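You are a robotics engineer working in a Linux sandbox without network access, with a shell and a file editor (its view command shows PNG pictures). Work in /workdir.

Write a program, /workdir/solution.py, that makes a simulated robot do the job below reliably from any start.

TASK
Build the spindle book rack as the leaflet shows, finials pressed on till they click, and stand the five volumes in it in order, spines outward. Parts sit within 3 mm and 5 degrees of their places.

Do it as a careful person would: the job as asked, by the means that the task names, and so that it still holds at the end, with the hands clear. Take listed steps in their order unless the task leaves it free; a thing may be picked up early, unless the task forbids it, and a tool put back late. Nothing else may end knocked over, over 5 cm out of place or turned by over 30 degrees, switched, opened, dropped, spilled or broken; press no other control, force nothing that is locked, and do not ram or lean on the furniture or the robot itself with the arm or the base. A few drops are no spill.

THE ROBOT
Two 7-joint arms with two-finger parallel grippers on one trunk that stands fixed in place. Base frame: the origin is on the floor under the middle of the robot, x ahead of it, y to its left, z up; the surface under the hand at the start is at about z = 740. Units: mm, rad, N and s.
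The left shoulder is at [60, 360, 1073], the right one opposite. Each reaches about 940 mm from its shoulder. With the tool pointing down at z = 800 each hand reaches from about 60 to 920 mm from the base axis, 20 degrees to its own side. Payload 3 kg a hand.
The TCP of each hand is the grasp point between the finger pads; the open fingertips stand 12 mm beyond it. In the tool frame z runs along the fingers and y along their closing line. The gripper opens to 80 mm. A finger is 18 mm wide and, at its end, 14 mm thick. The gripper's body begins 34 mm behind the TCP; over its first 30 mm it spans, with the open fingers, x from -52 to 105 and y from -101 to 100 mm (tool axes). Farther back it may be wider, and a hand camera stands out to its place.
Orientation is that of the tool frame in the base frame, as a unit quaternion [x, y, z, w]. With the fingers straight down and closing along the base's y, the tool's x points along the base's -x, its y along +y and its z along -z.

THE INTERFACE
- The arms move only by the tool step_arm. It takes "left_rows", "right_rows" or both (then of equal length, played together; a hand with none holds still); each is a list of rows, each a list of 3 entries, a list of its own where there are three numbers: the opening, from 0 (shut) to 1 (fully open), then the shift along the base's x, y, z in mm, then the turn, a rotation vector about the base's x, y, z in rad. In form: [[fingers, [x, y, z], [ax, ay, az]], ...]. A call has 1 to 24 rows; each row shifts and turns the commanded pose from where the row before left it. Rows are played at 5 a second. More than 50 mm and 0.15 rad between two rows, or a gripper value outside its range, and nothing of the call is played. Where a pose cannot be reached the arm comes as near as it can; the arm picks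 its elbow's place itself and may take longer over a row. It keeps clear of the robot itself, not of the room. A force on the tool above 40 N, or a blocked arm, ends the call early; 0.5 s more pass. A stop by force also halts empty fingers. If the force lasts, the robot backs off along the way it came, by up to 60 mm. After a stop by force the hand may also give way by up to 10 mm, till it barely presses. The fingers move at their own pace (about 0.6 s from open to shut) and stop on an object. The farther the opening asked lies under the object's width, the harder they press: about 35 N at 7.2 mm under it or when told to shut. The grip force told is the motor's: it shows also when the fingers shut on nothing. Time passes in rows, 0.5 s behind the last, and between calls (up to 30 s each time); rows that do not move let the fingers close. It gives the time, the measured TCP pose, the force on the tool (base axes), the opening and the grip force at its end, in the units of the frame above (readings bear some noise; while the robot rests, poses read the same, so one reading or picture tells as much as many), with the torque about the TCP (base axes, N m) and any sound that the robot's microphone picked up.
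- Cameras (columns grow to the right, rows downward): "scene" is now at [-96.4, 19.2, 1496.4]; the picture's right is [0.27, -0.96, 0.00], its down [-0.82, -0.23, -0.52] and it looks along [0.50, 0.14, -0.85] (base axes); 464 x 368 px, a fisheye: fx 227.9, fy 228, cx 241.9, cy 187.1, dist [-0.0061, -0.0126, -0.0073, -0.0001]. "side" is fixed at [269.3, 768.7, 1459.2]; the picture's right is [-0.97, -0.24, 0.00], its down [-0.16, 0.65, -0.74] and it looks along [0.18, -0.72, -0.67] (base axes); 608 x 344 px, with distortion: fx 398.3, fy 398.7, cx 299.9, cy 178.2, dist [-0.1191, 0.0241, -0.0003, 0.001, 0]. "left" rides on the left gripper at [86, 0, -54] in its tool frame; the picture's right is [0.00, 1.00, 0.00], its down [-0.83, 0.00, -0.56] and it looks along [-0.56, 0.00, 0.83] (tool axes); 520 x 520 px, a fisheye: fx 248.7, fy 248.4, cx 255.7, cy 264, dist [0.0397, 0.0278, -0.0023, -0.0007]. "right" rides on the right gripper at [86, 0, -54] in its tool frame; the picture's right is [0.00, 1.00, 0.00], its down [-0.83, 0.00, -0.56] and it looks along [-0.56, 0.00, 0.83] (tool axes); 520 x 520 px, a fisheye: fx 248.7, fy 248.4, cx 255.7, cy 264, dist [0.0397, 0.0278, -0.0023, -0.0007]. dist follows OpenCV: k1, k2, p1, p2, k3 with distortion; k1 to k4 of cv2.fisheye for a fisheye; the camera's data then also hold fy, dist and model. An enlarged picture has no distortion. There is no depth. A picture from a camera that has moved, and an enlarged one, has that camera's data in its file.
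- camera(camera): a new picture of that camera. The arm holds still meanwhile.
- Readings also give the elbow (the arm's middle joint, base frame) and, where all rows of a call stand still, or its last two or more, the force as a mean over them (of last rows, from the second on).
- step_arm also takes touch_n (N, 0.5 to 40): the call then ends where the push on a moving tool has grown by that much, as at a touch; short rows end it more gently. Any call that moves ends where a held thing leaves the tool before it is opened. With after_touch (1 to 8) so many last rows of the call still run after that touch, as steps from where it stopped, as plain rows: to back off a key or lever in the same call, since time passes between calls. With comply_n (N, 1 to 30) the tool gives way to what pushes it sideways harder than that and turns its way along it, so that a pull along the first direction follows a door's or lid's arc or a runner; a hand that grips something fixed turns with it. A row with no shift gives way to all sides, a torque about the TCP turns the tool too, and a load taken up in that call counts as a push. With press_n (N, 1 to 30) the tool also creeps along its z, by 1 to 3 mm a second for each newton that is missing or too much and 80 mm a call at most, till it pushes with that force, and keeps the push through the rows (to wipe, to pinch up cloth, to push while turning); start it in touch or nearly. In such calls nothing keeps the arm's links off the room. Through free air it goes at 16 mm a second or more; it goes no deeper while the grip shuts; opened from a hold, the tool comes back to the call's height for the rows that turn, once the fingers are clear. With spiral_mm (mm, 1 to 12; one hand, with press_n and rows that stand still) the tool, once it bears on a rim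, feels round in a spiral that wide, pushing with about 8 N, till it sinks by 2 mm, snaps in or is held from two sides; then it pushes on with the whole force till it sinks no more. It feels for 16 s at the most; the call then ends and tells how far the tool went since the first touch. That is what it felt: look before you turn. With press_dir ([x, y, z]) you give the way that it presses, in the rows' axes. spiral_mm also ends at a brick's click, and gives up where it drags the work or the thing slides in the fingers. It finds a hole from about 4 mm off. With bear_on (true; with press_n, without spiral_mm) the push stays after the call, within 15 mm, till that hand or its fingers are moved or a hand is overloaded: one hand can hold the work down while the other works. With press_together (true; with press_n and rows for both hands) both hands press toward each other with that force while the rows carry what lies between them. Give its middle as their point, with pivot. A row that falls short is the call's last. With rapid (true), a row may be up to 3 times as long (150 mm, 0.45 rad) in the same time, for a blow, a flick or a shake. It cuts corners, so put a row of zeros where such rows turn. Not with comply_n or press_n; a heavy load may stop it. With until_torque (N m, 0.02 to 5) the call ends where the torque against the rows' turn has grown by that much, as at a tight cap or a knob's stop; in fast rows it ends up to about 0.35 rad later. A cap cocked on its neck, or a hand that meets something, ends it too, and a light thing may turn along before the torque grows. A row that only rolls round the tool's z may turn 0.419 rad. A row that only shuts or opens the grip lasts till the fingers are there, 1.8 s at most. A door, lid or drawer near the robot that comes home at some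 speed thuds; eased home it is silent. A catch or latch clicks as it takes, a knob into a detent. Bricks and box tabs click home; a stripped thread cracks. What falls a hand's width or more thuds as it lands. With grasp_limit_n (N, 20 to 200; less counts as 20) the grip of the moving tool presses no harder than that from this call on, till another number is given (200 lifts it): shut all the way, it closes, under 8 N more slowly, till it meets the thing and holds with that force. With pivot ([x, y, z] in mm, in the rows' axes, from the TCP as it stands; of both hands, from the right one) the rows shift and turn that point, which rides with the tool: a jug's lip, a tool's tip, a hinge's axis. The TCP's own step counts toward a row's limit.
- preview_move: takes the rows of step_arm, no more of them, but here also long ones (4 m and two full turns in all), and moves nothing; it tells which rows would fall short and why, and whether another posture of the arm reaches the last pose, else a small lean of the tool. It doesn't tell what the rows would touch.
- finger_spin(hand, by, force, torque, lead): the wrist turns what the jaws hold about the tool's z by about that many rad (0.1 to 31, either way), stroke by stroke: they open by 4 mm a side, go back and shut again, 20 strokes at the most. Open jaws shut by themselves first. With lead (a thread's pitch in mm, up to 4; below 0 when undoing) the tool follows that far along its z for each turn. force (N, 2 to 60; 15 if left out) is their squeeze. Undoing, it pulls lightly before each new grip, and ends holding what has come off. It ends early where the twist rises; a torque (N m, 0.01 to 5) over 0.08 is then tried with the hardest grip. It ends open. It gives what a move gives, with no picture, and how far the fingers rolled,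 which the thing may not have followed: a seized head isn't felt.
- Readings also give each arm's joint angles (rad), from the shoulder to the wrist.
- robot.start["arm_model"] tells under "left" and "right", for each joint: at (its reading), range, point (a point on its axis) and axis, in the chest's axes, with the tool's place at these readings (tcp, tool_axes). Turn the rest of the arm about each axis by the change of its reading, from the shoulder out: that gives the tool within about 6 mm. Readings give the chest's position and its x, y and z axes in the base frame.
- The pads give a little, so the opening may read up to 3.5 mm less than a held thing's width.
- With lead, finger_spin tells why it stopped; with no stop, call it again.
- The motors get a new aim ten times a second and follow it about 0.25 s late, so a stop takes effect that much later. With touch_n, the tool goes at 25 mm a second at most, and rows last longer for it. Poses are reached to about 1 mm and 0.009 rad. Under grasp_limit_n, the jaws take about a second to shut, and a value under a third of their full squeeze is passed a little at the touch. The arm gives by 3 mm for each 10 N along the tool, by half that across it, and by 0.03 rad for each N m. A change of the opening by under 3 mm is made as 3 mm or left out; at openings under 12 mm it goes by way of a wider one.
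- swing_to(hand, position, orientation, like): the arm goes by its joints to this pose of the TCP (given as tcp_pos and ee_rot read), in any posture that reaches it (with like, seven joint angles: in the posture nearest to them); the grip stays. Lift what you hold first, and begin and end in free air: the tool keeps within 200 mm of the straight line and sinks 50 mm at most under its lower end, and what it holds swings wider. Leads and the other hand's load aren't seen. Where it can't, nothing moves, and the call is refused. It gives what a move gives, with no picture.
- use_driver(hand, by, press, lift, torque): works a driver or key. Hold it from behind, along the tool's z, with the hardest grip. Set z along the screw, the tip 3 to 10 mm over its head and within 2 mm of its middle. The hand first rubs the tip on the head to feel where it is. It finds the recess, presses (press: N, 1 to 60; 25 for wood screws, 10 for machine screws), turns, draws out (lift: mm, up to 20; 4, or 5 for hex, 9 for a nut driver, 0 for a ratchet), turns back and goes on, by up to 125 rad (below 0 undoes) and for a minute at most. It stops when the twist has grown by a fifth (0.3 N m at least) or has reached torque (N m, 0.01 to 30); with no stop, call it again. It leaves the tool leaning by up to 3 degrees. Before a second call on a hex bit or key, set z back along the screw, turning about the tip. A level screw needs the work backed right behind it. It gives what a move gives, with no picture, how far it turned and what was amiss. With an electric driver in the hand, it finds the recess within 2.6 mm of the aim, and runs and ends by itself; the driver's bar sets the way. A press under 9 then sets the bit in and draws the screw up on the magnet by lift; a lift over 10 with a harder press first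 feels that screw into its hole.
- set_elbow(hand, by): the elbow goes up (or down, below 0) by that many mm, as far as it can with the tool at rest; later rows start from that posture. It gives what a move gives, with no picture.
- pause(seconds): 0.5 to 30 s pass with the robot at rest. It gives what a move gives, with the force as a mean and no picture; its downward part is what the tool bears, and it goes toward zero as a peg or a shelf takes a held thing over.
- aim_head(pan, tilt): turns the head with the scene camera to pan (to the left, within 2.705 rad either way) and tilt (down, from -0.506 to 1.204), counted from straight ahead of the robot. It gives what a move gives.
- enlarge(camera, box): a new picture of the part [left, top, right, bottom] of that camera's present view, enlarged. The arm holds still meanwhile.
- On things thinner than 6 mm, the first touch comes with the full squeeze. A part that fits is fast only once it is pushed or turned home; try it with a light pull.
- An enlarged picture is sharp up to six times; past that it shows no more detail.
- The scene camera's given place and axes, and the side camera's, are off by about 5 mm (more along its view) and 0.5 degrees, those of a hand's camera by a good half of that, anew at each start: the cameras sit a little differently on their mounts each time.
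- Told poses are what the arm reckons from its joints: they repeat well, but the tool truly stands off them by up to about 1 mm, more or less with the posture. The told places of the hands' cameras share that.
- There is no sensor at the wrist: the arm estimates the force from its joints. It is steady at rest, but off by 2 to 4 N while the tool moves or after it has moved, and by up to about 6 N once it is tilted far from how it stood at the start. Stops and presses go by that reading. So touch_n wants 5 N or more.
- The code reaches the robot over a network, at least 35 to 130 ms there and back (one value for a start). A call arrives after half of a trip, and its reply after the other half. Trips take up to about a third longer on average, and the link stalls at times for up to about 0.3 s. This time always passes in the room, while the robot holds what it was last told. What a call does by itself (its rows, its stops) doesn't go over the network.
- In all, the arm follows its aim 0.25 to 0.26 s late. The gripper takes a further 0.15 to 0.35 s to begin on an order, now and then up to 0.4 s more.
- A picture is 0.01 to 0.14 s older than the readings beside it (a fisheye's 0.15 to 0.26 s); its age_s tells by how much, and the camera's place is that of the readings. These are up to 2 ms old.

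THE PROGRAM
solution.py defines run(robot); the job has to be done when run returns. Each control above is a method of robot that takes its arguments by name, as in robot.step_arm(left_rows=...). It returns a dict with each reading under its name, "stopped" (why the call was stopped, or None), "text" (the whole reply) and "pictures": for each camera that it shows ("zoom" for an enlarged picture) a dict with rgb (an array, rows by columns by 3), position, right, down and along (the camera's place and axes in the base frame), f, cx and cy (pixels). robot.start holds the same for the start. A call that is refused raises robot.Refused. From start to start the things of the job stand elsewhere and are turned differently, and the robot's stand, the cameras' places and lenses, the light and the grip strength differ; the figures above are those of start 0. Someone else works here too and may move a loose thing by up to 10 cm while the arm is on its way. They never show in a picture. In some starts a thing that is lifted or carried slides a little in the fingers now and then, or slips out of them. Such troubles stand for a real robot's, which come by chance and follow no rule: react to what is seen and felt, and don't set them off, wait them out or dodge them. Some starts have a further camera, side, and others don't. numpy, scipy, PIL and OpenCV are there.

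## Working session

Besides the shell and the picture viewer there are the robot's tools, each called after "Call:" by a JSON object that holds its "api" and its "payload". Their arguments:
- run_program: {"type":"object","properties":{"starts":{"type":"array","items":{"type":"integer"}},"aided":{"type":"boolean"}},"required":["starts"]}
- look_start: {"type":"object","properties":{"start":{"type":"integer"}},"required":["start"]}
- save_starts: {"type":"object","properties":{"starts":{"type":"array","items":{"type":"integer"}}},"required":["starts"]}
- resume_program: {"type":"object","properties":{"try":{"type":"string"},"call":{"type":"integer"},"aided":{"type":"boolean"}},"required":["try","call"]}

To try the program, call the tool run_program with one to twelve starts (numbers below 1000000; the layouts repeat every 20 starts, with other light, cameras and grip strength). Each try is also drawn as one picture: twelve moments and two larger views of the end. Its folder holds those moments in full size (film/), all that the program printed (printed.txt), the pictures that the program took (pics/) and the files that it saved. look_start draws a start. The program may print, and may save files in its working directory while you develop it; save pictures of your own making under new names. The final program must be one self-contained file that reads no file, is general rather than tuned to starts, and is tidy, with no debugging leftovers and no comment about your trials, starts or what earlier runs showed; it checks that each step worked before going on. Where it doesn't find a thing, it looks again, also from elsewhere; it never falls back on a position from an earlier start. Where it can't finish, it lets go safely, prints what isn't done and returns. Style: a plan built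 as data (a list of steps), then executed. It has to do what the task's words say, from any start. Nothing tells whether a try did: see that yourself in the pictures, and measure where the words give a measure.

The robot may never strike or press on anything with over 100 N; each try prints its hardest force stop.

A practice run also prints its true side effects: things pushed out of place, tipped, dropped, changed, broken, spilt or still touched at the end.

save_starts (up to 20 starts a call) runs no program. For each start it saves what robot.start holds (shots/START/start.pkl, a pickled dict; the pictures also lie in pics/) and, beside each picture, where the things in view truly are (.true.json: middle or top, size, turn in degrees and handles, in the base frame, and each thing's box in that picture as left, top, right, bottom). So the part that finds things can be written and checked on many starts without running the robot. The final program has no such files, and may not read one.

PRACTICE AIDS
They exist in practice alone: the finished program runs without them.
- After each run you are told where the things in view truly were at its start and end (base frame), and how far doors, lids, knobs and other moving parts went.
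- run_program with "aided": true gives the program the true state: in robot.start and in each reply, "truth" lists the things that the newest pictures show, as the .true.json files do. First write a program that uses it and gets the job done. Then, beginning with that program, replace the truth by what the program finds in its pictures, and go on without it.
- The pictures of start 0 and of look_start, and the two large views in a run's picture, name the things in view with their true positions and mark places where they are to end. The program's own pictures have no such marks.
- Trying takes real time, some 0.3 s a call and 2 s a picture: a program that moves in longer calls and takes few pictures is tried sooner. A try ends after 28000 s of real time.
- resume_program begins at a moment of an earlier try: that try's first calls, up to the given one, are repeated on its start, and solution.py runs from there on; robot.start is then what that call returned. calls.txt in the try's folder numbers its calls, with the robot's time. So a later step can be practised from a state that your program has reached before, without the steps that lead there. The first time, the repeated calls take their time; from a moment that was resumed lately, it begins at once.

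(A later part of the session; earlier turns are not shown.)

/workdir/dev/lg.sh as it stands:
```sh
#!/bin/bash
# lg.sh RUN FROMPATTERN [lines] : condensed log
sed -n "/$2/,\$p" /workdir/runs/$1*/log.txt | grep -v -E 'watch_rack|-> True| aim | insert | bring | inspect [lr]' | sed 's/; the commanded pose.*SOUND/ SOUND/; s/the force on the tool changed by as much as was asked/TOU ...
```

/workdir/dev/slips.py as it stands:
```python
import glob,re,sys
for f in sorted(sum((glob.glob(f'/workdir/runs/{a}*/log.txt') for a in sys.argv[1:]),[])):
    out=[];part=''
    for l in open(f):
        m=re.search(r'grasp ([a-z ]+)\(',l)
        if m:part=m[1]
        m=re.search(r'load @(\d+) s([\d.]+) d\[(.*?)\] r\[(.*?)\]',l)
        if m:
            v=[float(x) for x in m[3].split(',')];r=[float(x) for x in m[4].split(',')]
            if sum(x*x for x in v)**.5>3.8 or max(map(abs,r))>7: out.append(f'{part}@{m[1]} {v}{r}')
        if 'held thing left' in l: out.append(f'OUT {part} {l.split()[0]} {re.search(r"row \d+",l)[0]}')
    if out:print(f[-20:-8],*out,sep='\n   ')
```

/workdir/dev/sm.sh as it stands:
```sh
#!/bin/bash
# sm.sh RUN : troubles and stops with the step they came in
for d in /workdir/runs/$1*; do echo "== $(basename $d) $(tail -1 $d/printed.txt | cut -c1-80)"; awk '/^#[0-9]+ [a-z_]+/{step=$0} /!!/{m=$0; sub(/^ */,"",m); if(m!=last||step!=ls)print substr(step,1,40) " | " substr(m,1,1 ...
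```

Call:
{"api": "run_program", "payload": {"starts": [200,201,202,203,204,206,208,209,211,212,215,216], "aided": true}}

```text
start 200: the program ran to its end; ended at 938 s after 663 calls; force stops 0; side effects: none; picture: runs/044_start200/film.png
truly, at the start (base frame, mm): rack base middle [518.0, 125.0, 757.0], turned -90.0 degrees; spindle middle [580.0, -64.0, 796.0], turned 1.0 degrees; spindle middle [581.0, -114.0, 796.0], turned 1.0 degrees; spindle middle [581.0, -164.0, 796.0], turned 1.0 degrees; spindle middle [582.0, -214.0, 796.0], turned 1.0 degrees; long rail middle [361.0, 132.0, 747.0], turned -78.0 degrees; short rail middle [299.0, 255.0, 747.0], turned 1.0 degrees; short rail middle [337.0, -110.0, 747.0], turned 163.0 degrees; divider middle [478.0, -110.0, 784.0], turned -90.0 degrees; divider middle [478.0, -158.0, 784.0], turned -90.0 degrees; divider middle [478.0, -206.0, 784.0], turned -90.0 degrees; divider middle [478.0, -254.0, 784.0], turned -90.0 degrees; red volume middle [553.0, 432.0, 817.0], turned -95.0 degrees; blue volume middle [409.0, 346.0, 817.0], turned -95.0 degrees; yellow volume middle [547.0, 366.0, 817.0], turned -95.0 degrees; green volume middle [541.0, 300.0, 817.0], turned -95.0 degrees
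truly, at the end (base frame, mm): rack base middle [462.0, 104.0, 757.0], turned -93.0 degrees; spindle middle [580.0, -64.0, 796.0], turned 1.0 degrees; spindle middle [581.0, -114.0, 796.0], turned 1.0 degrees; spindle middle [581.0, -164.0, 796.0], turned 1.0 degrees; spindle middle [582.0, -214.0, 796.0], turned 1.0 degrees; long rail middle [562.0, -339.0, 747.0], turned -180.0 degrees; short rail middle [299.0, 255.0, 747.0], turned 1.0 degrees; short rail middle [337.0, -110.0, 747.0], turned 163.0 degrees; divider middle [457.0, 164.0, 796.0], turned -93.0 degrees; divider middle [455.0, 6.0, 780.0], turned -77.0 degrees; divider middle [455.0, 124.0, 796.0], turned -93.0 degrees; divider middle [454.0, 84.0, 796.0], turned -93.0 degrees; red volume middle [553.0, 432.0, 817.0], turned -95.0 degrees; blue volume middle [409.0, 346.0, 817.0], turned -95.0 degrees; yellow volume middle [547.0, 366.0, 817.0], turned -95.0 degrees; green volume middle [541.0, 300.0, 817.0], turned -95.0 degrees
divider 4 <run_path>.Trouble: no divider is to be seen
off: divider 4:[-38.4, 1.1, 0.0]t0 back left spindle:[263.1, 70.6, -12.0]t0 back right spindle:[60.1, 70.6, -12.0]t0 front left spindle:[263.1, 182.6, -12.0]t0 12 clicks 0 323 MB

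start 201: the program ran to its end; ended at 1377 s after 906 calls; force stops 0; side effects: none; picture: runs/044_start201/film.png
truly, at the start (base frame, mm): rack base middle [510.0, 18.0, 757.0], turned 86.0 degrees; spindle middle [595.0, -164.0, 796.0], turned -4.0 degrees; spindle middle [592.0, -214.0, 796.0], turned -4.0 degrees; spindle middle [588.0, -264.0, 796.0], turned -4.0 degrees; spindle middle [585.0, -314.0, 796.0], turned -4.0 degrees; long rail middle [352.0, 43.0, 747.0], turned -87.0 degrees; short rail middle [288.0, -11.0, 747.0], turned -14.0 degrees; short rail middle [322.0, -290.0, 747.0], turned 176.0 degrees; divider middle [485.0, -163.0, 784.0], turned -90.0 degrees; divider middle [485.0, -211.0, 784.0], turned -90.0 degrees; divider middle [485.0, -259.0, 784.0], turned -90.0 degrees; divider middle [485.0, -307.0, 784.0], turned -90.0 degrees; red volume middle [553.0, 338.0, 817.0], turned -98.0 degrees; blue volume middle [405.0, 259.0, 817.0], turned -98.0 degrees; yellow volume middle [544.0, 273.0, 817.0], turned -98.0 degrees; green volume middle [535.0, 207.0, 817.0], turned -98.0 degrees
truly, at the end (base frame, mm): rack base middle [510.0, 18.0, 757.0], turned 86.0 degrees; spindle middle [573.0, 117.0, 808.0], turned -34.0 degrees; spindle middle [560.0, -87.0, 808.0], turned 11.0 degrees; spindle middle [461.0, 124.0, 808.0], turned 42.0 degrees; spindle middle [448.0, -80.0, 808.0], turned 27.0 degrees; long rail middle [455.0, 22.0, 839.0], turned -94.0 degrees; short rail middle [504.0, -83.0, 839.0], turned 86.0 degrees; short rail middle [518.0, 120.0, 839.0], turned 87.0 degrees; divider middle [515.0, -41.0, 796.0], turned -93.0 degrees; divider middle [517.0, -1.0, 796.0], turned -94.0 degrees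; divider middle [520.0, 38.0, 796.0], turned -94.0 degrees; divider middle [523.0, 77.0, 796.0], turned -94.0 degrees; red volume middle [515.0, -62.0, 845.0], turned 86.0 degrees; blue volume middle [514.0, -23.0, 845.0], turned 87.0 degrees; yellow volume middle [521.0, 17.0, 845.0], turned 86.0 degrees; green volume middle [520.0, 57.0, 845.0], turned 86.0 degrees
off: volume 3:[-0.2, -3.0, 0.0]t0 1 clicks 4 320 MB

start 202: the program ran to its end; ended at 1204 s after 825 calls; force stops 0; side effects: none; picture: runs/044_start202/film.png
truly, at the start (base frame, mm): rack base middle [727.0, 135.0, 757.0], turned -90.0 degrees; spindle middle [795.0, -60.0, 796.0], turned 0.0 degrees; spindle middle [795.0, -110.0, 796.0], turned 0.0 degrees; spindle middle [795.0, -160.0, 796.0], turned 0.0 degrees; spindle middle [795.0, -210.0, 796.0], turned 0.0 degrees; long rail middle [506.0, -25.0, 747.0], turned 89.0 degrees; short rail middle [494.0, 235.0, 747.0], turned 8.0 degrees; short rail middle [457.0, -10.0, 747.0], turned -179.0 degrees; divider middle [675.0, -48.0, 784.0], turned -87.0 degrees; divider middle [678.0, -96.0, 784.0], turned -87.0 degrees; divider middle [680.0, -144.0, 784.0], turned -87.0 degrees; divider middle [682.0, -192.0, 784.0], turned -87.0 degrees; red volume middle [746.0, 451.0, 817.0], turned -86.0 degrees; blue volume middle [617.0, 344.0, 817.0], turned -86.0 degrees; yellow volume middle [750.0, 385.0, 817.0], turned -86.0 degrees; green volume middle [754.0, 319.0, 817.0], turned -86.0 degrees
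truly, at the end (base frame, mm): rack base middle [698.0, 135.0, 757.0], turned -90.0 degrees; spindle middle [755.0, 237.0, 808.0], turned 75.0 degrees; spindle middle [643.0, 33.0, 808.0], turned 15.0 degrees; spindle middle [642.0, 237.0, 808.0], turned 30.0 degrees; spindle middle [755.0, 34.0, 808.0], turned 15.0 degrees; long rail middle [754.0, 136.0, 839.0], turned 90.0 degrees; short rail middle [699.0, 33.0, 839.0], turned -90.0 degrees; short rail middle [698.0, 237.0, 839.0], turned -90.0 degrees; divider middle [690.0, 195.0, 796.0], turned -90.0 degrees; divider middle [690.0, 155.0, 796.0], turned -90.0 degrees; divider middle [690.0, 76.0, 796.0], turned -90.0 degrees; divider middle [691.0, 115.0, 796.0], turned -90.0 degrees; red volume middle [690.0, 214.0, 845.0], turned -90.0 degrees; blue volume middle [690.0, 174.0, 845.0], turned -90.0 degrees; yellow volume middle [690.0, 134.0, 845.0], turned -90.0 degrees; green volume middle [691.0, 96.0, 845.0], turned -90.0 degrees
off: 0 clicks 4 318 MB

start 203: the program ran to its end; ended at 909 s after 613 calls; force stops 0; side effects: none; picture: runs/044_start203/film.png
truly, at the start (base frame, mm): rack base middle [562.0, 72.0, 757.0], turned -93.0 degrees; spindle middle [635.0, -91.0, 796.0], turned 0.0 degrees; spindle middle [635.0, -141.0, 796.0], turned 0.0 degrees; spindle middle [636.0, -191.0, 796.0], turned 0.0 degrees; spindle middle [636.0, -241.0, 796.0], turned 0.0 degrees; long rail middle [385.0, 73.0, 747.0], turned 89.0 degrees; short rail middle [357.0, -124.0, 747.0], turned 149.0 degrees; short rail middle [391.0, -313.0, 747.0], turned -140.0 degrees; divider middle [522.0, -107.0, 784.0], turned -89.0 degrees; divider middle [522.0, -155.0, 784.0],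 turned -89.0 degrees; divider middle [523.0, -203.0, 784.0], turned -89.0 degrees; divider middle [523.0, -251.0, 784.0], turned -89.0 degrees; red volume middle [606.0, 397.0, 817.0], turned -95.0 degrees; blue volume middle [461.0, 312.0, 817.0], turned -95.0 degrees; yellow volume middle [600.0, 332.0, 817.0], turned -95.0 degrees; green volume middle [594.0, 266.0, 817.0], turned -95.0 degrees
truly, at the end (base frame, mm): rack base middle [551.0, 73.0, 757.0], turned -93.0 degrees; spindle middle [611.0, 173.0, 808.0], turned -34.0 degrees; spindle middle [490.0, -26.0, 808.0], turned 28.0 degrees; spindle middle [499.0, 178.0, 808.0], turned 43.0 degrees; spindle middle [602.0, -31.0, 808.0], turned 12.0 degrees; long rail middle [607.0, 71.0, 839.0], turned 88.0 degrees; short rail middle [555.0, 175.0, 839.0], turned -92.0 degrees; short rail middle [547.0, -28.0, 839.0], turned -92.0 degrees; divider middle [541.0, 14.0, 796.0], turned -93.0 degrees; divider middle [542.0, 54.0, 796.0], turned -92.0 degrees; divider middle [544.0, 93.0, 796.0], turned -93.0 degrees; divider middle [546.0, 133.0, 796.0], turned -92.0 degrees; red volume middle [606.0, 397.0, 817.0], turned -95.0 degrees; blue volume middle [461.0, 312.0, 817.0], turned -95.0 degrees; yellow volume middle [600.0, 332.0, 817.0], turned -95.0 degrees; green volume middle [594.0, 266.0, 817.0], turned -95.0 degrees
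front right finial <run_path>.Trouble: the finial cannot be got at
off: volume 1:[-248.0, 46.0, -28.0]t0 volume 2:[-194.8, -94.4, -28.0]t0 volume 3:[-261.2, 43.4, -28.0]t0 volume 4:[-234.2, 40.8, -28.0]t0 4 clicks 3 325 MB

start 204: the program ran to its end; ended at 1646 s after 1081 calls; force stops 0; side effects: none; picture: runs/044_start204/film.png
truly, at the start (base frame, mm): rack base middle [531.0, 10.0, 757.0], turned -86.0 degrees; spindle middle [597.0, -169.0, 796.0], turned -6.0 degrees; spindle middle [592.0, -219.0, 796.0], turned -6.0 degrees; spindle middle [587.0, -268.0, 796.0], turned -6.0 degrees; spindle middle [582.0, -318.0, 796.0], turned -6.0 degrees; long rail middle [408.0, 46.0, 747.0], turned -85.0 degrees; short rail middle [321.0, 140.0, 747.0], turned 169.0 degrees; short rail middle [302.0, -346.0, 747.0], turned -7.0 degrees; divider middle [459.0, -204.0, 784.0], turned -90.0 degrees; divider middle [459.0, -252.0, 784.0], turned -90.0 degrees; divider middle [459.0, -300.0, 784.0], turned -90.0 degrees; divider middle [459.0, -348.0, 784.0], turned -90.0 degrees; red volume middle [557.0, 336.0, 817.0], turned -89.0 degrees; blue volume middle [424.0, 234.0, 817.0], turned -89.0 degrees; yellow volume middle [559.0, 270.0, 817.0], turned -89.0 degrees; green volume middle [561.0, 204.0, 817.0], turned -89.0 degrees
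truly, at the end (base frame, mm): rack base middle [493.0, 8.0, 757.0], turned -86.0 degrees; spindle middle [444.0, -97.0, 808.0], turned 34.0 degrees; spindle middle [430.0, 106.0, 808.0], turned 34.0 degrees; spindle middle [556.0, -90.0, 808.0], turned 22.0 degrees; spindle middle [543.0, 113.0, 808.0], turned 35.0 degrees; long rail middle [550.0, 11.0, 839.0], turned -86.0 degrees; short rail middle [487.0, 110.0, 839.0], turned -86.0 degrees; short rail middle [500.0, -93.0, 839.0], turned -86.0 degrees; divider middle [481.0, 67.0, 796.0], turned -87.0 degrees; divider middle [483.0, 27.0, 796.0], turned -86.0 degrees; divider middle [487.0, -12.0, 796.0], turned -86.0 degrees; divider middle [489.0, -52.0, 796.0], turned -86.0 degrees; red volume middle [479.0, 86.0, 845.0], turned -87.0 degrees; blue volume middle [484.0, 47.0, 845.0], turned -86.0 degrees; yellow volume middle [485.0, 7.0, 845.0], turned -86.0 degrees; green volume middle [489.0, -31.0, 845.0], turned -86.0 degrees
off: 0 clicks 4 330 MB

start 206: the program ran to its end; ended at 1410 s after 914 calls; force stops 0; side effects: none; picture: runs/044_start206/film.png
truly, at the start (base frame, mm): rack base middle [582.0, 58.0, 757.0], turned -92.0 degrees; spindle middle [645.0, -110.0, 796.0], turned 0.0 degrees; spindle middle [645.0, -160.0, 796.0], turned 0.0 degrees; spindle middle [645.0, -210.0, 796.0], turned 0.0 degrees; spindle middle [645.0, -260.0, 796.0], turned 0.0 degrees; long rail middle [454.0, 96.0, 747.0], turned -101.0 degrees; short rail middle [383.0, 153.0, 747.0], turned -175.0 degrees; short rail middle [374.0, -89.0, 747.0], turned 49.0 degrees; divider middle [549.0, -152.0, 784.0], turned -94.0 degrees; divider middle [545.0, -200.0, 784.0], turned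 -94.0 degrees; divider middle [542.0, -248.0, 784.0], turned -94.0 degrees; divider middle [539.0, -296.0, 784.0], turned -94.0 degrees; red volume middle [605.0, 395.0, 817.0], turned -90.0 degrees; blue volume middle [469.0, 296.0, 817.0], turned -90.0 degrees; yellow volume middle [605.0, 329.0, 817.0], turned -90.0 degrees; green volume middle [605.0, 263.0, 817.0], turned -90.0 degrees
truly, at the end (base frame, mm): rack base middle [547.0, 60.0, 757.0], turned -91.0 degrees; spindle middle [605.0, 161.0, 808.0], turned -46.0 degrees; spindle middle [489.0, -41.0, 808.0], turned 30.0 degrees; spindle middle [493.0, 163.0, 808.0], turned 29.0 degrees; spindle middle [601.0, -43.0, 808.0], turned 14.0 degrees; long rail middle [603.0, 59.0, 839.0], turned -91.0 degrees; short rail middle [546.0, -42.0, 839.0], turned -91.0 degrees; short rail middle [549.0, 162.0, 839.0], turned -91.0 degrees; divider middle [538.0, 1.0, 796.0], turned -91.0 degrees; divider middle [538.0, 41.0, 796.0], turned -91.0 degrees; divider middle [540.0, 80.0, 796.0], turned -91.0 degrees; divider middle [540.0, 120.0, 796.0], turned -91.0 degrees; red volume middle [542.0, 139.0, 845.0], turned -92.0 degrees; blue volume middle [541.0, 102.0, 845.0], turned -91.0 degrees; yellow volume middle [541.0, 60.0, 845.0], turned -91.0 degrees; green volume middle [540.0, 20.0, 845.0], turned -91.0 degrees
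off: volume 2:[-2.7, 1.3, 0.0]t0 1 clicks 4 313 MB

start 208: the program ran to its end; ended at 241 s after 122 calls; force stops 0; side effects: none; picture: runs/044_start208/film.png
truly, at the start (base frame, mm): rack base middle [720.0, 34.0, 757.0], turned -93.0 degrees; spindle middle [777.0, -172.0, 796.0], turned 0.0 degrees; spindle middle [777.0, -222.0, 796.0], turned 0.0 degrees; spindle middle [777.0, -272.0, 796.0], turned 0.0 degrees; spindle middle [777.0, -322.0, 796.0], turned 0.0 degrees; long rail middle [590.0, 50.0, 747.0], turned -84.0 degrees; short rail middle [522.0, 94.0, 747.0], turned 12.0 degrees; short rail middle [510.0, -310.0, 747.0], turned -8.0 degrees; divider middle [654.0, -151.0, 784.0], turned -87.0 degrees; divider middle [656.0, -199.0, 784.0], turned -87.0 degrees; divider middle [658.0, -247.0, 784.0], turned -87.0 degrees; divider middle [661.0, -295.0, 784.0], turned -87.0 degrees; red volume middle [750.0, 340.0, 817.0], turned -92.0 degrees; blue volume middle [611.0, 244.0, 817.0], turned -92.0 degrees; yellow volume middle [748.0, 274.0, 817.0], turned -92.0 degrees; green volume middle [747.0, 208.0, 817.0], turned -92.0 degrees
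truly, at the end (base frame, mm): rack base middle [740.0, 12.0, 757.0], turned -93.0 degrees; spindle middle [777.0, -172.0, 796.0], turned 0.0 degrees; spindle middle [777.0, -222.0, 796.0], turned 0.0 degrees; spindle middle [777.0, -272.0, 796.0], turned 0.0 degrees; spindle middle [777.0, -322.0, 796.0], turned 0.0 degrees; long rail middle [590.0, -491.0, 747.0], turned 165.0 degrees; short rail middle [522.0, 94.0, 747.0], turned 12.0 degrees; short rail middle [510.0, -310.0, 747.0], turned -8.0 degrees; divider middle [654.0, -151.0, 784.0], turned -87.0 degrees; divider middle [656.0, -199.0, 784.0], turned -87.0 degrees; divider middle [658.0, -247.0, 784.0], turned -87.0 degrees; divider middle [661.0, -295.0, 784.0], turned -87.0 degrees; red volume middle [750.0, 340.0, 817.0], turned -92.0 degrees; blue volume middle [611.0, 244.0, 817.0], turned -92.0 degrees; yellow volume middle [748.0, 274.0, 817.0], turned -92.0 degrees; green volume middle [747.0, 208.0, 817.0], turned -92.0 degrees
room <run_path>.Trouble: there is no room for the fingers behind the base
off: divider 1:[226.1, -69.4, -12.0]t0 divider 2:[186.9, -69.4, -12.0]t0 divider 3:[147.7, -69.4, -12.0]t0 divider 4:[108.5, -69.4, -12.0]t0 15 clicks 0 320 MB

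start 209: the program ran to its end; ended at 1430 s after 937 calls; force stops 0; side effects: none; picture: runs/044_start209/film.png
truly, at the start (base frame, mm): rack base middle [543.0, 124.0, 757.0], turned 91.0 degrees; spindle middle [640.0, -100.0, 796.0], turned 1.0 degrees; spindle middle [641.0, -150.0, 796.0], turned 1.0 degrees; spindle middle [642.0, -200.0, 796.0], turned 1.0 degrees; spindle middle [643.0, -250.0, 796.0], turned 1.0 degrees; long rail middle [315.0, 135.0, 747.0], turned -87.0 degrees; short rail middle [409.0, 182.0, 747.0], turned 21.0 degrees; short rail middle [355.0, -95.0, 747.0], turned 94.0 degrees; divider middle [519.0, -58.0, 784.0], turned -88.0 degrees; divider middle [521.0, -106.0, 784.0], turned -88.0 degrees; divider middle [523.0, -154.0, 784.0], turned -88.0 degrees; divider middle [524.0, -202.0, 784.0], turned -88.0 degrees; red volume middle [613.0, 431.0, 817.0], turned -90.0 degrees; blue volume middle [477.0, 332.0, 817.0], turned -90.0 degrees; yellow volume middle [613.0, 365.0, 817.0], turned -90.0 degrees; green volume middle [613.0, 299.0, 817.0], turned -90.0 degrees
truly, at the end (base frame, mm): rack base middle [543.0, 124.0, 757.0], turned 91.0 degrees; spindle middle [597.0, 227.0, 808.0], turned -60.0 degrees; spindle middle [601.0, 23.0, 808.0], turned 17.0 degrees; spindle middle [486.0, 224.0, 808.0], turned 47.0 degrees; spindle middle [490.0, 21.0, 808.0], turned 31.0 degrees; long rail middle [488.0, 122.0, 839.0], turned -89.0 degrees; short rail middle [541.0, 225.0, 839.0], turned 91.0 degrees; short rail middle [546.0, 22.0, 839.0], turned 91.0 degrees; divider middle [551.0, 144.0, 796.0], turned -89.0 degrees; divider middle [551.0, 183.0, 796.0], turned -89.0 degrees;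 divider middle [552.0, 104.0, 796.0], turned -89.0 degrees; divider middle [552.0, 65.0, 796.0], turned -89.0 degrees; red volume middle [553.0, 45.0, 845.0], turned 91.0 degrees; blue volume middle [551.0, 85.0, 845.0], turned 91.0 degrees; yellow volume middle [551.0, 123.0, 845.0], turned 91.0 degrees; green volume middle [549.0, 163.0, 845.0], turned 91.0 degrees
off: 0 clicks 4 320 MB

start 211: the program ran to its end; ended at 351 s after 177 calls; force stops 0; side effects: rack base is still touched; picture: runs/044_start211/film.png
truly, at the start (base frame, mm): rack base middle [766.0, 12.0, 757.0], turned -95.0 degrees; spindle middle [845.0, -160.0, 796.0], turned 0.0 degrees; spindle middle [845.0, -210.0, 796.0], turned 0.0 degrees; spindle middle [845.0, -260.0, 796.0], turned 0.0 degrees; spindle middle [845.0, -310.0, 796.0], turned 0.0 degrees; long rail middle [634.0, -32.0, 747.0], turned -98.0 degrees; short rail middle [569.0, -101.0, 747.0], turned 179.0 degrees; short rail middle [506.0, 39.0, 747.0], turned -175.0 degrees; divider middle [740.0, -169.0, 784.0], turned -86.0 degrees; divider middle [744.0, -216.0, 784.0], turned -86.0 degrees; divider middle [747.0, -264.0, 784.0], turned -86.0 degrees; divider middle [750.0, -312.0, 784.0], turned -86.0 degrees; red volume middle [813.0, 331.0, 817.0], turned -90.0 degrees; blue volume middle [677.0, 232.0, 817.0], turned -90.0 degrees; yellow volume middle [813.0, 265.0, 817.0], turned -90.0 degrees; green volume middle [813.0, 199.0, 817.0], turned -90.0 degrees
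truly, at the end (base frame, mm): rack base middle [766.0, 12.0, 757.0], turned -95.0 degrees; spindle middle [845.0, -160.0, 796.0], turned 0.0 degrees; spindle middle [845.0, -210.0, 796.0], turned 0.0 degrees; spindle middle [845.0, -260.0, 796.0], turned 0.0 degrees; spindle middle [845.0, -310.0, 796.0], turned 0.0 degrees; long rail middle [651.0, -490.0, 747.0], turned 165.0 degrees; short rail middle [569.0, -101.0, 747.0], turned 179.0 degrees; short rail middle [506.0, 39.0, 747.0], turned -175.0 degrees; divider middle [740.0, -169.0, 784.0], turned -86.0 degrees; divider middle [744.0, -216.0, 784.0], turned -86.0 degrees; divider middle [747.0, -264.0, 784.0], turned -86.0 degrees; divider middle [750.0, -312.0, 784.0], turned -86.0 degrees; red volume middle [813.0, 331.0, 817.0], turned -90.0 degrees; blue volume middle [677.0, 232.0, 817.0], turned -90.0 degrees; yellow volume middle [813.0, 265.0, 817.0], turned -90.0 degrees; green volume middle [813.0, 199.0, 817.0], turned -90.0 degrees
room <run_path>.Trouble: the fingers met something behind the base
off: divider 1:[241.4, -2.1, -12.0]t0 divider 2:[202.2, -2.1, -12.0]t0 divider 3:[163.0, -2.1, -12.0]t0 divider 4:[123.8, -2.1, -12.0]t0 15 clicks 0 313 MB

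start 212: the program ran to its end; ended at 1151 s after 786 calls; force stops 0; side effects: none; picture: runs/044_start212/film.png
truly, at the start (base frame, mm): rack base middle [655.0, 65.0, 757.0], turned -81.0 degrees; spindle middle [745.0, -110.0, 796.0], turned 0.0 degrees; spindle middle [745.0, -160.0, 796.0], turned 0.0 degrees; spindle middle [745.0, -210.0, 796.0], turned 0.0 degrees; spindle middle [745.0, -260.0, 796.0], turned 0.0 degrees; long rail middle [535.0, 70.0, 747.0], turned -90.0 degrees; short rail middle [462.0, 146.0, 747.0], turned -12.0 degrees; short rail middle [457.0, -17.0, 747.0], turned 145.0 degrees; divider middle [601.0, -158.0, 784.0], turned -72.0 degrees; divider middle [616.0, -204.0, 784.0], turned -72.0 degrees; divider middle [631.0, -250.0, 784.0], turned -72.0 degrees; divider middle [646.0, -295.0, 784.0], turned -72.0 degrees; red volume middle [696.0, 397.0, 817.0], turned -88.0 degrees; blue volume middle [564.0, 293.0, 817.0], turned -88.0 degrees; yellow volume middle [698.0, 331.0, 817.0], turned -88.0 degrees; green volume middle [701.0, 265.0, 817.0], turned -88.0 degrees
truly, at the end (base frame, mm): rack base middle [655.0, 65.0, 757.0], turned -81.0 degrees; spindle middle [615.0, -44.0, 808.0], turned 9.0 degrees; spindle middle [584.0, 157.0, 808.0], turned 24.0 degrees; spindle middle [726.0, -26.0, 808.0], turned 9.0 degrees; spindle middle [695.0, 174.0, 808.0], turned 39.0 degrees; long rail middle [710.0, 74.0, 839.0], turned -81.0 degrees; short rail middle [671.0, -35.0, 839.0], turned -81.0 degrees; short rail middle [640.0, 166.0, 839.0], turned -81.0 degrees; divider middle [638.0, 123.0, 796.0], turned -81.0 degrees; divider middle [644.0, 83.0, 796.0], turned -81.0 degrees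; divider middle [650.0, 44.0, 796.0], turned -81.0 degrees; divider middle [656.0, 6.0, 796.0], turned -81.0 degrees; red volume middle [635.0, 141.0, 845.0], turned -81.0 degrees; blue volume middle [643.0, 102.0, 845.0], turned -81.0 degrees; yellow volume middle [647.0, 65.0, 845.0], turned -81.0 degrees; green volume middle [653.0, 25.0, 845.0], turned -81.0 degrees
off: 0 clicks 4 314 MB

start 215: the program ran to its end; ended at 832 s after 488 calls; force stops 0; side effects: none; picture: runs/044_start215/film.png
truly, at the start (base frame, mm): rack base middle [710.0, 170.0, 757.0], turned -90.0 degrees; spindle middle [798.0, 4.0, 796.0], turned -2.0 degrees; spindle middle [796.0, -46.0, 796.0], turned -2.0 degrees; spindle middle [794.0, -96.0, 796.0], turned -2.0 degrees; spindle middle [792.0, -146.0, 796.0], turned -2.0 degrees; long rail middle [811.0, 188.0, 747.0], turned 90.0 degrees; short rail middle [523.0, 296.0, 747.0], turned 13.0 degrees; short rail middle [640.0, -266.0, 747.0], turned -155.0 degrees; divider middle [694.0, 7.0, 784.0], turned -89.0 degrees; divider middle [694.0, -41.0, 784.0], turned -89.0 degrees; divider middle [695.0, -89.0, 784.0], turned -89.0 degrees; divider middle [695.0, -137.0, 784.0], turned -89.0 degrees; red volume middle [763.0, 481.0, 817.0], turned -90.0 degrees; blue volume middle [627.0, 382.0, 817.0], turned -90.0 degrees; yellow volume middle [763.0, 415.0, 817.0], turned -90.0 degrees; green volume middle [763.0, 349.0, 817.0], turned -90.0 degrees
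truly, at the end (base frame, mm): rack base middle [571.0, 170.0, 757.0], turned -90.0 degrees; spindle middle [627.0, 272.0, 808.0], turned 59.0 degrees; spindle middle [515.0, 67.0, 808.0], turned 15.0 degrees; spindle middle [514.0, 271.0, 808.0], turned 46.0 degrees; spindle middle [627.0, 68.0, 808.0], turned 16.0 degrees; long rail middle [629.0, 171.0, 851.0], turned 91.0 degrees; short rail middle [501.0, -161.0, 747.0], turned 0.0 degrees; short rail middle [640.0, -266.0, 747.0], turned -155.0 degrees; divider middle [563.0, 229.0, 796.0], turned -90.0 degrees; divider middle [563.0, 189.0, 796.0], turned -90.0 degrees; divider middle [563.0, 111.0, 796.0], turned -90.0 degrees; divider middle [563.0, 150.0, 796.0], turned -90.0 degrees; red volume middle [763.0, 481.0, 817.0], turned -90.0 degrees; blue volume middle [627.0, 382.0, 817.0], turned -90.0 degrees; yellow volume middle [763.0, 415.0, 817.0], turned -90.0 degrees; green volume middle [763.0, 349.0, 817.0], turned -90.0 degrees
back rail <run_path>.Trouble: there is no room for the fingers behind the base
off: back rail:[-1.0, 2.0, 12.0]t8 left rail:[432.5, -70.0, -92.0]t0 right rail:[229.5, -70.0, -92.0]t0 volume 1:[-232.6, 200.0, -28.0]t0 7 clicks 0 310 MB

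start 216: the program ran to its end; ended at 1903 s after 1294 calls; force stops 0; side effects: none; picture: runs/044_start216/film.png
truly, at the start (base frame, mm): rack base middle [716.0, -31.0, 757.0], turned -89.0 degrees; spindle middle [798.0, -228.0, 796.0], turned -1.0 degrees; spindle middle [798.0, -278.0, 796.0], turned -1.0 degrees; spindle middle [797.0, -328.0, 796.0], turned -1.0 degrees; spindle middle [796.0, -378.0, 796.0], turned -1.0 degrees; long rail middle [586.0, -26.0, 747.0], turned -101.0 degrees; short rail middle [531.0, 197.0, 747.0], turned 167.0 degrees; short rail middle [533.0, -225.0, 747.0], turned -114.0 degrees; divider middle [691.0, -200.0, 784.0], turned -93.0 degrees; divider middle [689.0, -248.0, 784.0], turned -93.0 degrees; divider middle [686.0, -296.0, 784.0], turned -93.0 degrees; divider middle [684.0, -344.0, 784.0], turned -93.0 degrees; red volume middle [763.0, 281.0, 817.0], turned -90.0 degrees; blue volume middle [627.0, 182.0, 817.0], turned -90.0 degrees; yellow volume middle [763.0, 215.0, 817.0], turned -90.0 degrees; green volume middle [763.0, 149.0, 817.0], turned -90.0 degrees
truly, at the end (base frame, mm): rack base middle [695.0, -32.0, 757.0], turned -89.0 degrees; spindle middle [642.0, -135.0, 808.0], turned 16.0 degrees; spindle middle [637.0, 69.0, 808.0], turned 46.0 degrees; spindle middle [754.0, -132.0, 808.0], turned 16.0 degrees; spindle middle [749.0, 72.0, 808.0], turned 47.0 degrees; long rail middle [751.0, -30.0, 839.0], turned -88.0 degrees; short rail middle [698.0, -134.0, 839.0], turned -89.0 degrees; short rail middle [693.0, 70.0, 839.0], turned -88.0 degrees; divider middle [689.0, -91.0, 796.0], turned -89.0 degrees; divider middle [687.0, -52.0, 796.0], turned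 -89.0 degrees; divider middle [687.0, -12.0, 796.0], turned -89.0 degrees; divider middle [686.0, 27.0, 796.0], turned -89.0 degrees; red volume middle [763.0, 281.0, 817.0], turned -90.0 degrees; blue volume middle [627.0, 182.0, 817.0], turned -90.0 degrees; yellow volume middle [763.0, 215.0, 817.0], turned -90.0 degrees; green volume middle [763.0, 149.0, 817.0], turned -90.0 degrees
front right finial <run_path>.Trouble: no finial is to be seen
off: volume 1:[-233.4, 81.5, -28.0]t0 volume 2:[-176.0, -56.3, -28.0]t0 volume 3:[-245.8, 80.3, -28.0]t0 volume 4:[-219.0, 79.1, -28.0]t0 4 clicks 3 317 MB
```

```bash
cd /workdir/dev; ./sm.sh 044 14; python3 slips.py 044
```

```text
== 044_start200 off: divider 4:[-38.4, 1.1, 0.0]t0 back left spindle:[263.1, 70.6, -12.0]t0 back
#144 install divider 1 | !! the right hand was stopped on its way
#314 install divider 4 | !! no divider is to be seen
#373 install divider 4 | !! no divider is to be seen
#430 install divider 4 | !! no divider is to be seen
#488 install divider 4 | !! no divider is to be seen
#546 install divider 4 | !! no divider is to be seen
#604 install divider 4 | !! no divider is to be seen
#662 install divider 4 | !! no divider is to be seen
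== 044_start201 off: volume 3:[-0.2, -3.0, 0.0]t0 1 clicks 4 320 MB
#323 install back rail | !! the long rail is not where it was
#657 install front right finial | !! the finial lies otherwise than it did
== 044_start202 off: 0 clicks 4 318 MB
#505 install back right finial | !! the finial lies otherwise than it did
== 044_start203 off: volume 1:[-248.0, 46.0, -28.0]t0 volume 2:[-194.8, -94.4, -28.0]t0 volume 3
#80 make_room | !! the rack is not where it was
#562 install front left finial | !! the finial lies otherwise than it did
#605 install front right finial | !! the finial lies otherwise than it did
#612 install front right finial | !! the finial cannot be got at
== 044_start204 off: 0 clicks 4 330 MB
#326 install back right spindle | !! the spindle did not come along
#488 install back rail | !! the right hand was stopped on its way
#767 install front left finial | !! the finial lies otherwise than it did
#774 install front left finial | !! the left hand finds no free way
#966 install volume 3 | !! the right arm does not reach that far
== 044_start206 off: volume 2:[-2.7, 1.3, 0.0]t0 1 clicks 4 313 MB
#80 make_room | !! the rack is not where it was
#522 install back right finial | !! the finial lies otherwise than it did
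#679 install volume 1 | !! the left hand was stopped on its way
== 044_start208 off: divider 1:[226.1, -69.4, -12.0]t0 divider 2:[186.9, -69.4, -12.0]t0 divider
#84 make_room | !! the rack is not where it was
#121 make_room | !! there is no room for the fingers behind the base
== 044_start209 off: 0 clicks 4 320 MB
#385 install left rail | !! the short rail is not where it was
#582 install back right finial | !! the fingers met something on their way to the finial
#645 install front left finial | !! the finial lies otherwise than it did
#693 install front right finial | !! the finial lies otherwise than it did
== 044_start211 off: divider 1:[241.4, -2.1, -12.0]t0 divider 2:[202.2, -2.1, -12.0]t0 divider 3
#84 make_room | !! the fingers met something behind the base
#123 make_room | !! the fingers met something behind the base
#132 make_room | !! the fingers met something behind the base
#141 make_room | !! the fingers met something behind the base
#150 make_room | !! the fingers met something behind the base
#159 make_room | !! the fingers met something behind the base
#168 make_room | !! the fingers met something behind the base
== 044_start212 off: 0 clicks 4 314 MB
#548 install front right finial | !! the finial lies otherwise than it did
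== 044_start215 off: back rail:[-1.0, 2.0, 12.0]t8 left rail:[432.5, -70.0, -92.0]t0 right rail:
#79 make_room | !! the long rail is not where it was
#443 install back rail | !! the back rail does not sit right
#487 install back rail | !! there is no room for the fingers behind the base
== 044_start216 off: volume 1:[-233.4, 81.5, -28.0]t0 volume 2:[-176.0, -56.3, -28.0]t0 volume 3
#80 make_room | !! the long rail is not where it was
#466 install right rail | !! the short rail lies otherwise than it did
#524 install back left finial | !! the left hand was stopped on its way
#594 install back left finial | !! the finial lies otherwise than it did
#699 install back right finial | !! the right hand was stopped on its way
#767 install back right finial | !! the finial did not come along
#962 install front right finial | !! no finial is to be seen
#1015 install front right finial | !! no finial is to be seen
#1067 install front right finial | !! no finial is to be seen
#1119 install front right finial | !! no finial is to be seen
#1176 install front right finial | !! no finial is to be seen
#1235 install front right finial | !! no finial is to be seen
#1293 install front right finial | !! no finial is to be seen
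044_start200
   OUT divider #166 row 9
044_start204
   divider@268 [-0.1, 0.0, -17.9][-0.1, 0.0, 0.0]
   OUT spindle #336 row 5
   OUT long rail #500 row 7
   short rail@619 [-2.1, -0.0, -3.2][-0.0, 4.0, -0.2]
044_start206
   OUT red volume #692 row 7
044_start216
   OUT finial #541 row 4
   OUT finial #711 row 15
   OUT finial #805 row 5
```

```bash
cd /workdir/dev; echo 200; ./lg.sh 044_start200 'install divider 1' 26 170; echo 208;  ./lg.sh 044_start208 'make_room' 30 170; echo 211; ./lg.sh 044_start211 make_room 22 170
```

```text
200
#144 install divider 1
 #144 grasp divider(477.3,-159.2,746.0|89.8) Way[right c3.2 [477.0, -159.0, 811.0] yaw-0 lean[0.0, 0.0] rel0.0]
   #146 lift_elbow left (297.6,-220.4,793.5|159.1) q [0.6, 0.8, 0.6] -> [0.8, 0.7, 0.4] plan [1.2, 0.7, -0.0] 0.2
   #150 lift_elbow left (159.3,720.0,1019.9|-105.2) q [-0.7, -0.6, -0.6] -> [-1.0, -0.5, -0.3] plan [-1.3, -0.5, -0.0] 0.5
  resting @156 s0.87 d[0.8, -0.5, 0.6] r[0.0, 0.0, -0.1]
  -> None gap11.8 
   #161 lift_elbow right (478.3,-158.0,836.2|179.3) q [-0.2, 0.3, 0.6] -> [-0.2, 0.3, 0.6] plan [0.4, 0.2, 0.0] 0.1
   #164 swing_back right (477.6,-158.0,1004.8|179.5) q [-0.2, -0.2, 0.7] -> [0.4, -0.2, 0.0] plan [0.5, -0.2, -0.0] 0.5
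   #166 step_arm {} STOP stopped in row 9 (right hand): the held thing left the tool SOUND thud heard: thud
stopped in row 9 (right hand
  !! the right hand was stopped on its way
 !! the right hand was stopped on its way
#166 recover
 #167 look_round
   #196 lift_elbow right (160.4,-720.7,1019.2|104.6) q [-0.6, -0.6, -0.7] -> [-1.2, -0.5, -0.1] plan [-1.3, -0.5, 0.0] 0.7
   #202 lift_elbow left (441.5,123.2,1000.1|179.9) q [-0.1, -0.2, 0.6] -> [-0.1, -0.2, 0.6] plan [0.6, -0.2, 0.0] 0.0
   #205 swing_back left (441.5,123.2,1000.1|179.9) q [-0.1, -0.2, 0.6] -> [0.5, -0.2, 0.0] plan [0.6, -0.2, 0.0] 0.3
#217 install divider 1
 #217 grasp divider(477.5,-111.2,746.0|89.8) Way[left c3.3 [477.0, -111.0, 811.0] yaw-0 lean[0.0, 0.0] rel0.0]
  resting @223 s0.79 d[1.4, 0.4, 0.4] r[0.0, 0.0, 0.2]
  -> None gap11.8 
   load @231 s0.53 d[-0.2, -0.1, -0.9] r[0.2, 0.1, 0.1] T[1.1, 0.6, 1.0] y0 t0
   re_rack @231 s0.77 d[0.1, -0.5, -0.3] r[0.0, 0.0, -0.1] T[1.0, 0.7, 0.3] y-1 t0
  -> Way[left c1.5 [456.0, 162.0, 824.0] yaw-2 lean[0.0, 0.0] rel1]  
  load @236 s0.68 d[-0.1, 0.1, 0.4] r[-0.0, 0.1, 0.1] T[1.4, -0.2, 0.1] y-0 t0
  re_rack @236 s0.90 d[-0.8, 0.5, -0.5] r[0.0, 0.0, 0.0] T[0.4, -0.0, 0.5] y-1 t0
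208
#84 make_room
 #84 roomy_pose
  -> (698.8,34.0,740.0|-91.3)  (3s)
 #84 detour long rail(589.0,48.7,740.0|95.7) back rail
  -> (Way[right c1.9 [589.0, 49.0, 754.0] yaw96 lean[0.0, 0.0] rel0.0],Way[right c1.4 [590.0, -490.0, 754.0] yaw-15 lean[0.0, 0.0] rel0.0])  
 #84 relocate long rail(589.0,48.7,740.0|95.7) Way[right c1.9 [589.0, 49.0, 754.0] yaw96 lean[0.0, 0.0] rel0.0] Way[right c1.4 [590.0, -490.0, 754.0] yaw-15 lean[0.0, 0.0
  #84 grasp long rail(589.0,48.7,740.0|95.7) Way[right c1.9 [589.0, 49.0, 754.0] yaw96 lean[0.0, 0.0] rel0.0]
   #89 lift_elbow left (159.3,720.4,1020.1|-104.7) q [-0.6, -0.6, -0.7] -> [-0.9, -0.5, -0.4] plan [-1.3, -0.5, -0.0] 0.4
   resting @95 s0.81 d[1.0, -1.7, 1.0] r[0.0, 0.0, -0.1]
   -> None gap17.1 
  #99 set_down Way[right c1.4 [590.0, -490.0, 754.0] yaw-15 lean[0.0, 0.0] rel0.0]
   resting @108 s0.77 d[-0.1, 0.0, 1.0] r[0.0, 0.0, -0.1]
 #108 draw_rack (698.8,34.0,740.0|-91.3)
   #112 lift_elbow right (159.6,-719.8,1020.1|104.8) q [-0.7, -0.6, -0.6] -> [-0.8, -0.5, -0.5] plan [-1.3, -0.5, 0.0] 0.3
   #115 swing_back right (160.0,-719.8,1020.1|104.8) q [-0.8, -0.5, -0.5] -> [-1.3, -0.5, -0.0] plan [-1.3, -0.5, -0.0] 0.6
   re_rack @121 s0.12 d[-0.9, 0.7, -0.0] r[0.0, 0.0, -1.3] T[21.3, -20.9, 0.0] y0 t0
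   nd_rack @121 s0.88 d[0.7, -0.9, -0.7] r[0.0, 0.0, -0.3]
   -> False  
  !! the rack is not where it was
 !! the rack is not where it was
#121 recover
#121 make_room
 #121 roomy_pose
  -> (699.3,13.7,740.0|-93.2)  (3s)
 #121 draw_rack (699.3,13.7,740.0|-93.2)
  !! there is no room for the fingers behind the base
 !! there is no room for the fingers behind the base
#121 recover
#121 make_room
 #121 roomy_pose
211
#84 make_room
 #84 roomy_pose
  -> (735.3,14.0,740.0|-95.0)  (4s)
 #84 detour long rail(632.6,-33.0,740.0|82.4) back rail
  -> (Way[right c1.8 [633.0, -33.0, 754.0] yaw82 lean[0.0, 0.0] rel0.0],Way[right c1.5 [650.0, -490.0, 754.0] yaw-15 lean[0.0, 0.0] rel0.0])  
 #84 relocate long rail(632.6,-33.0,740.0|82.4) Way[right c1.8 [633.0, -33.0, 754.0] yaw82 lean[0.0, 0.0] rel0.0] Way[right c1.5 [650.0, -490.0, 754.0] yaw-15 lean[0.0, 0
  #84 grasp long rail(632.6,-33.0,740.0|82.4) Way[right c1.8 [633.0, -33.0, 754.0] yaw82 lean[0.0, 0.0] rel0.0]
   #89 lift_elbow left (160.4,720.0,1019.6|-105.0) q [-0.6, -0.6, -0.7] -> [-0.9, -0.5, -0.4] plan [-1.3, -0.5, 0.0] 0.2
   resting @95 s0.84 d[0.6, -0.9, 0.3] r[0.0, 0.0, -0.1]
   -> None gap17.1 
  #99 set_down Way[right c1.5 [650.0, -490.0, 754.0] yaw-15 lean[0.0, 0.0] rel0.0]
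   resting @107 s0.79 d[-1.0, -0.4, 0.8] r[0.0, 0.0, -0.3]
 #107 draw_rack (735.3,14.0,740.0|-95.0)
   #112 lift_elbow right (160.3,-720.0,1020.1|105.2) q [-0.7, -0.6, -0.6] -> [-0.8, -0.5, -0.5] plan [-1.3, -0.5, 0.0] 0.2
   re_rack @118 s0.91 d[-0.8, 0.3, 0.0] r[0.0, 0.0, -0.1] T[0.4, -0.2, -0.0] y0 t0
   #122 step_arm {'touch_n': 8} STOP stopped in row 6 (left hand): TOUCH SOUND None 
  !! the fingers met something behind the base
 !! the fingers met something behind the base
#122 recover
#123 make_room
 #123 roomy_pose
  -> (735.7,14.8,740.0|-95.1)  (3s)
```

```bash
cd /workdir/dev; echo 203; ./lg.sh 044_start203 'make_room' 14 170;  ./lg.sh 044_start203 'install front left finial' 50 170 | grep -v -E "load|re_rack|ure_pin"| head -22; echo 215;  ./lg.sh 044_start215 'install back rail' 40 170
```

```text
203
#80 make_room
 #80 roomy_pose
  -> (551.2,72.9,740.0|-92.6)  
 #80 draw_rack (551.2,72.9,740.0|-92.6)
   re_rack @86 s0.88 d[0.7, -0.1, -0.3] r[0.0, 0.0, 0.1] T[1.0, 0.2, 0.3] y-1 t0
   #92 OFF left d[4.9, -1.0, 0.3] r[-0.0, 0.3, -0.1] q [0.28, 0.71, 0.17, 1.93, -0.48, 0.39, 0.79] plan [0.49, 0.7, -0.02, 1.93, -0.18, 0.36, 0.59] time_s: 133.8 left_tcp
   re_rack @95 s0.58 d[1.4, 1.3, -0.0] r[0.0, 0.0, 0.1] T[-5.9, 0.4, 0.0] y-1 t0
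 #95 roomy_pose
  -> (546.9,73.0,740.0|-92.5)  
 #95 draw_rack (546.9,73.0,740.0|-92.5)
   re_rack @99 s0.54 d[-0.1, 0.2, -0.1] r[0.0, 0.0, -0.1] T[-5.9, 0.4, 0.0] y-1 t0
   nd_rack @99 s0.90 d[-0.1, -7.4, -0.3] r[0.0, 0.0, 0.0]
   -> False  
  !! the rack is not where it was
#562 install front left finial
 #562 detour finial(646.0,-323.5,749.0|113.9) front left finial
  -> (Way[right c2.2 [638.0, -305.0, 754.0] yaw114 lean[0.0, -0.0] rel0.0],Way[right c1.3 [350.0, 25.0, 754.0] yaw90 lean[0.0, -0.0] rel0.0])  
 #562 relocate finial(646.0,-323.5,749.0|113.9) Way[right c2.2 [638.0, -305.0, 754.0] yaw114 lean[0.0, -0.0] rel0.0] Way[right c1.3 [350.0, 25.0, 754.0] yaw90 lean[0.0, -
  #562 grasp finial(646.0,-323.5,749.0|113.9) Way[right c2.2 [638.0, -305.0, 754.0] yaw114 lean[0.0, -0.0] rel0.0]
   resting @568 s0.65 d[1.4, -4.1, 26.2] r[-173.0, 0.0, 9.1]
   resting @568 s0.65 d[-0.0, -0.6, -0.3] r[-3.5, 0.0, 0.2]
   resting @568 s0.42 d[0.2, -0.0, 3.2] r[-7.4, 0.0, 0.4]
   _finial @568 s0.65 d[-0.0, -0.6, -0.3] r[-3.5, 0.0, 0.2]
   !! the finial lies otherwise than it did
  !! the finial lies otherwise than it did
 !! the finial lies otherwise than it did
#568 recover
#568 install front left finial
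 #568 grasp finial(639.1,-297.8,749.0|-72.7) Way[right c11.4 [645.0, -317.0, 756.0] yaw-73 lean[0.0, 42.0] rel0.0]
  resting @575 s0.78 d[-0.1, -0.3, -1.5] r[0.3, 0.0, -0.0]
  resting @575 s0.77 d[-0.1, -1.0, -1.1] r[-3.2, 0.0, 0.2]
  resting @575 s0.41 d[1.3, -2.3, 24.6] r[-138.1, 0.0, 7.2]
  _finial @575 s0.78 d[-0.1, -0.3, -1.5] r[0.3, 0.0, -0.0]
  -> None gap18.1 
   #580 lift_elbow right (644.2,-315.8,781.7|107.0) q [0.5, 0.9, -0.7] -> [0.2, 0.8, -0.3] plan [-0.1, 0.7, 0.0] 0.3
  -> Way[right c5.1 [492.0, 174.0, 866.0] yaw28 lean[0.0, -45.0] rel0]  
215
#443 install back rail
 #443 grasp long rail(718.5,173.2,740.0|106.6) Way[left c5.6 [718.0, 173.0, 754.0] yaw-73 lean[0.0, 0.0] rel0.0]
  resting @453 s0.78 d[0.6, -2.0, 0.6] r[0.0, 0.0, 0.2]
  -> None gap17.2 
   load @461 s0.65 d[0.2, -0.1, -1.0] r[-0.1, 0.1, -0.0] T[0.2, -0.6, 0.4] y-0 t0
   re_rack @461 s0.65 d[-1.7, 2.0, -0.5] r[0.0, 0.0, 0.4] T[-1.3, -0.6, 0.5] y-1 t0
  -> Way[left c3.6 [626.0, 170.0, 858.0] yaw-90 lean[-0.0, -0.0] rel12]  
  load @464 s0.67 d[0.7, -0.1, 0.4] r[-0.0, -0.1, 0.0] T[0.2, -0.9, 0.1] y-0 t0
  re_rack @464 s0.61 d[-0.2, -0.0, -0.2] r[0.0, 0.0, 0.1] T[-1.3, -0.7, 0.2] y-1 t0
  load @467 s0.64 d[0.1, 0.0, -0.1] r[-0.0, 0.2, 0.0] T[0.3, -0.8, 0.2] y0 t0
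  re_rack @467 s0.59 d[0.0, 0.1, -0.2] r[0.0, 0.0, 0.0] T[-1.4, -0.7, 0.2] y-1 t0
  re_rack @473 s0.54 d[0.2, -0.6, -0.4] r[0.0, 0.0, -0.2] T[-0.8, -0.7, 0.4] y-1 t0
  inspect @473 s0.76 d[1.0, 0.8, 14.6] r[-4.4, -5.4, 0.2] T[1.2, -0.2, 12.4] y0 t8
  -> (1.0,0.8,14.6|0.4)  
 #473 press back rail
   re_rack @479 s0.52 d[0.8, -1.8, -0.2] r[0.0, 0.0, -0.1] T[-0.8, -0.7, 0.4] y-1 t0
   nd_rack @479 s0.53 d[0.8, -1.9, 0.1] r[0.0, 0.0, -0.1]
   re_rack @481 s0.51 d[-0.1, -0.0, -0.1] r[0.0, 0.0, 0.0] T[1.1, 0.0, 0.1] y-0 t0
   inspect @481 s0.69 d[-1.3, 3.1, 10.0] r[-3.6, -6.0, 0.6] T[3.1, 0.5, 12.1] y1 t8
   -> (-1.3,3.1,10.0|0.7)  
   #483 step_arm {'touch_n': 12} STOP stopped in row 8 (left hand): TOUCH SOUND None 
   re_rack @486 s0.51 d[-0.0, 0.1, -0.2] r[0.0, 0.0, -0.0] T[1.0, -0.0, 0.2] y-0 t0
   inspect @486 s0.75 d[-0.6, 1.8, 11.9] r[-2.6, -6.5, 0.1] T[3.0, 0.5, 12.2] y1 t8
   -> (-0.6,1.8,11.9|0.3)  
  -> (-0.6,1.8,11.9|0.3)  
 !! the back rail does not sit right
#486 recover
#487 install back rail
 #487 make_room
  #487 roomy_pose
   -> (530.0,169.7,739.8|-89.5)  
  #487 draw_rack (530.0,169.7,739.8|-89.5)
   !! there is no room for the fingers behind the base
  !! there is no room for the fingers behind the base
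 !! there is no room for the fingers behind the base
#487 recover
#487 install back rail
 #487 make_room
  #487 roomy_pose
   -> (530.0,169.7,739.8|-89.5)  
```

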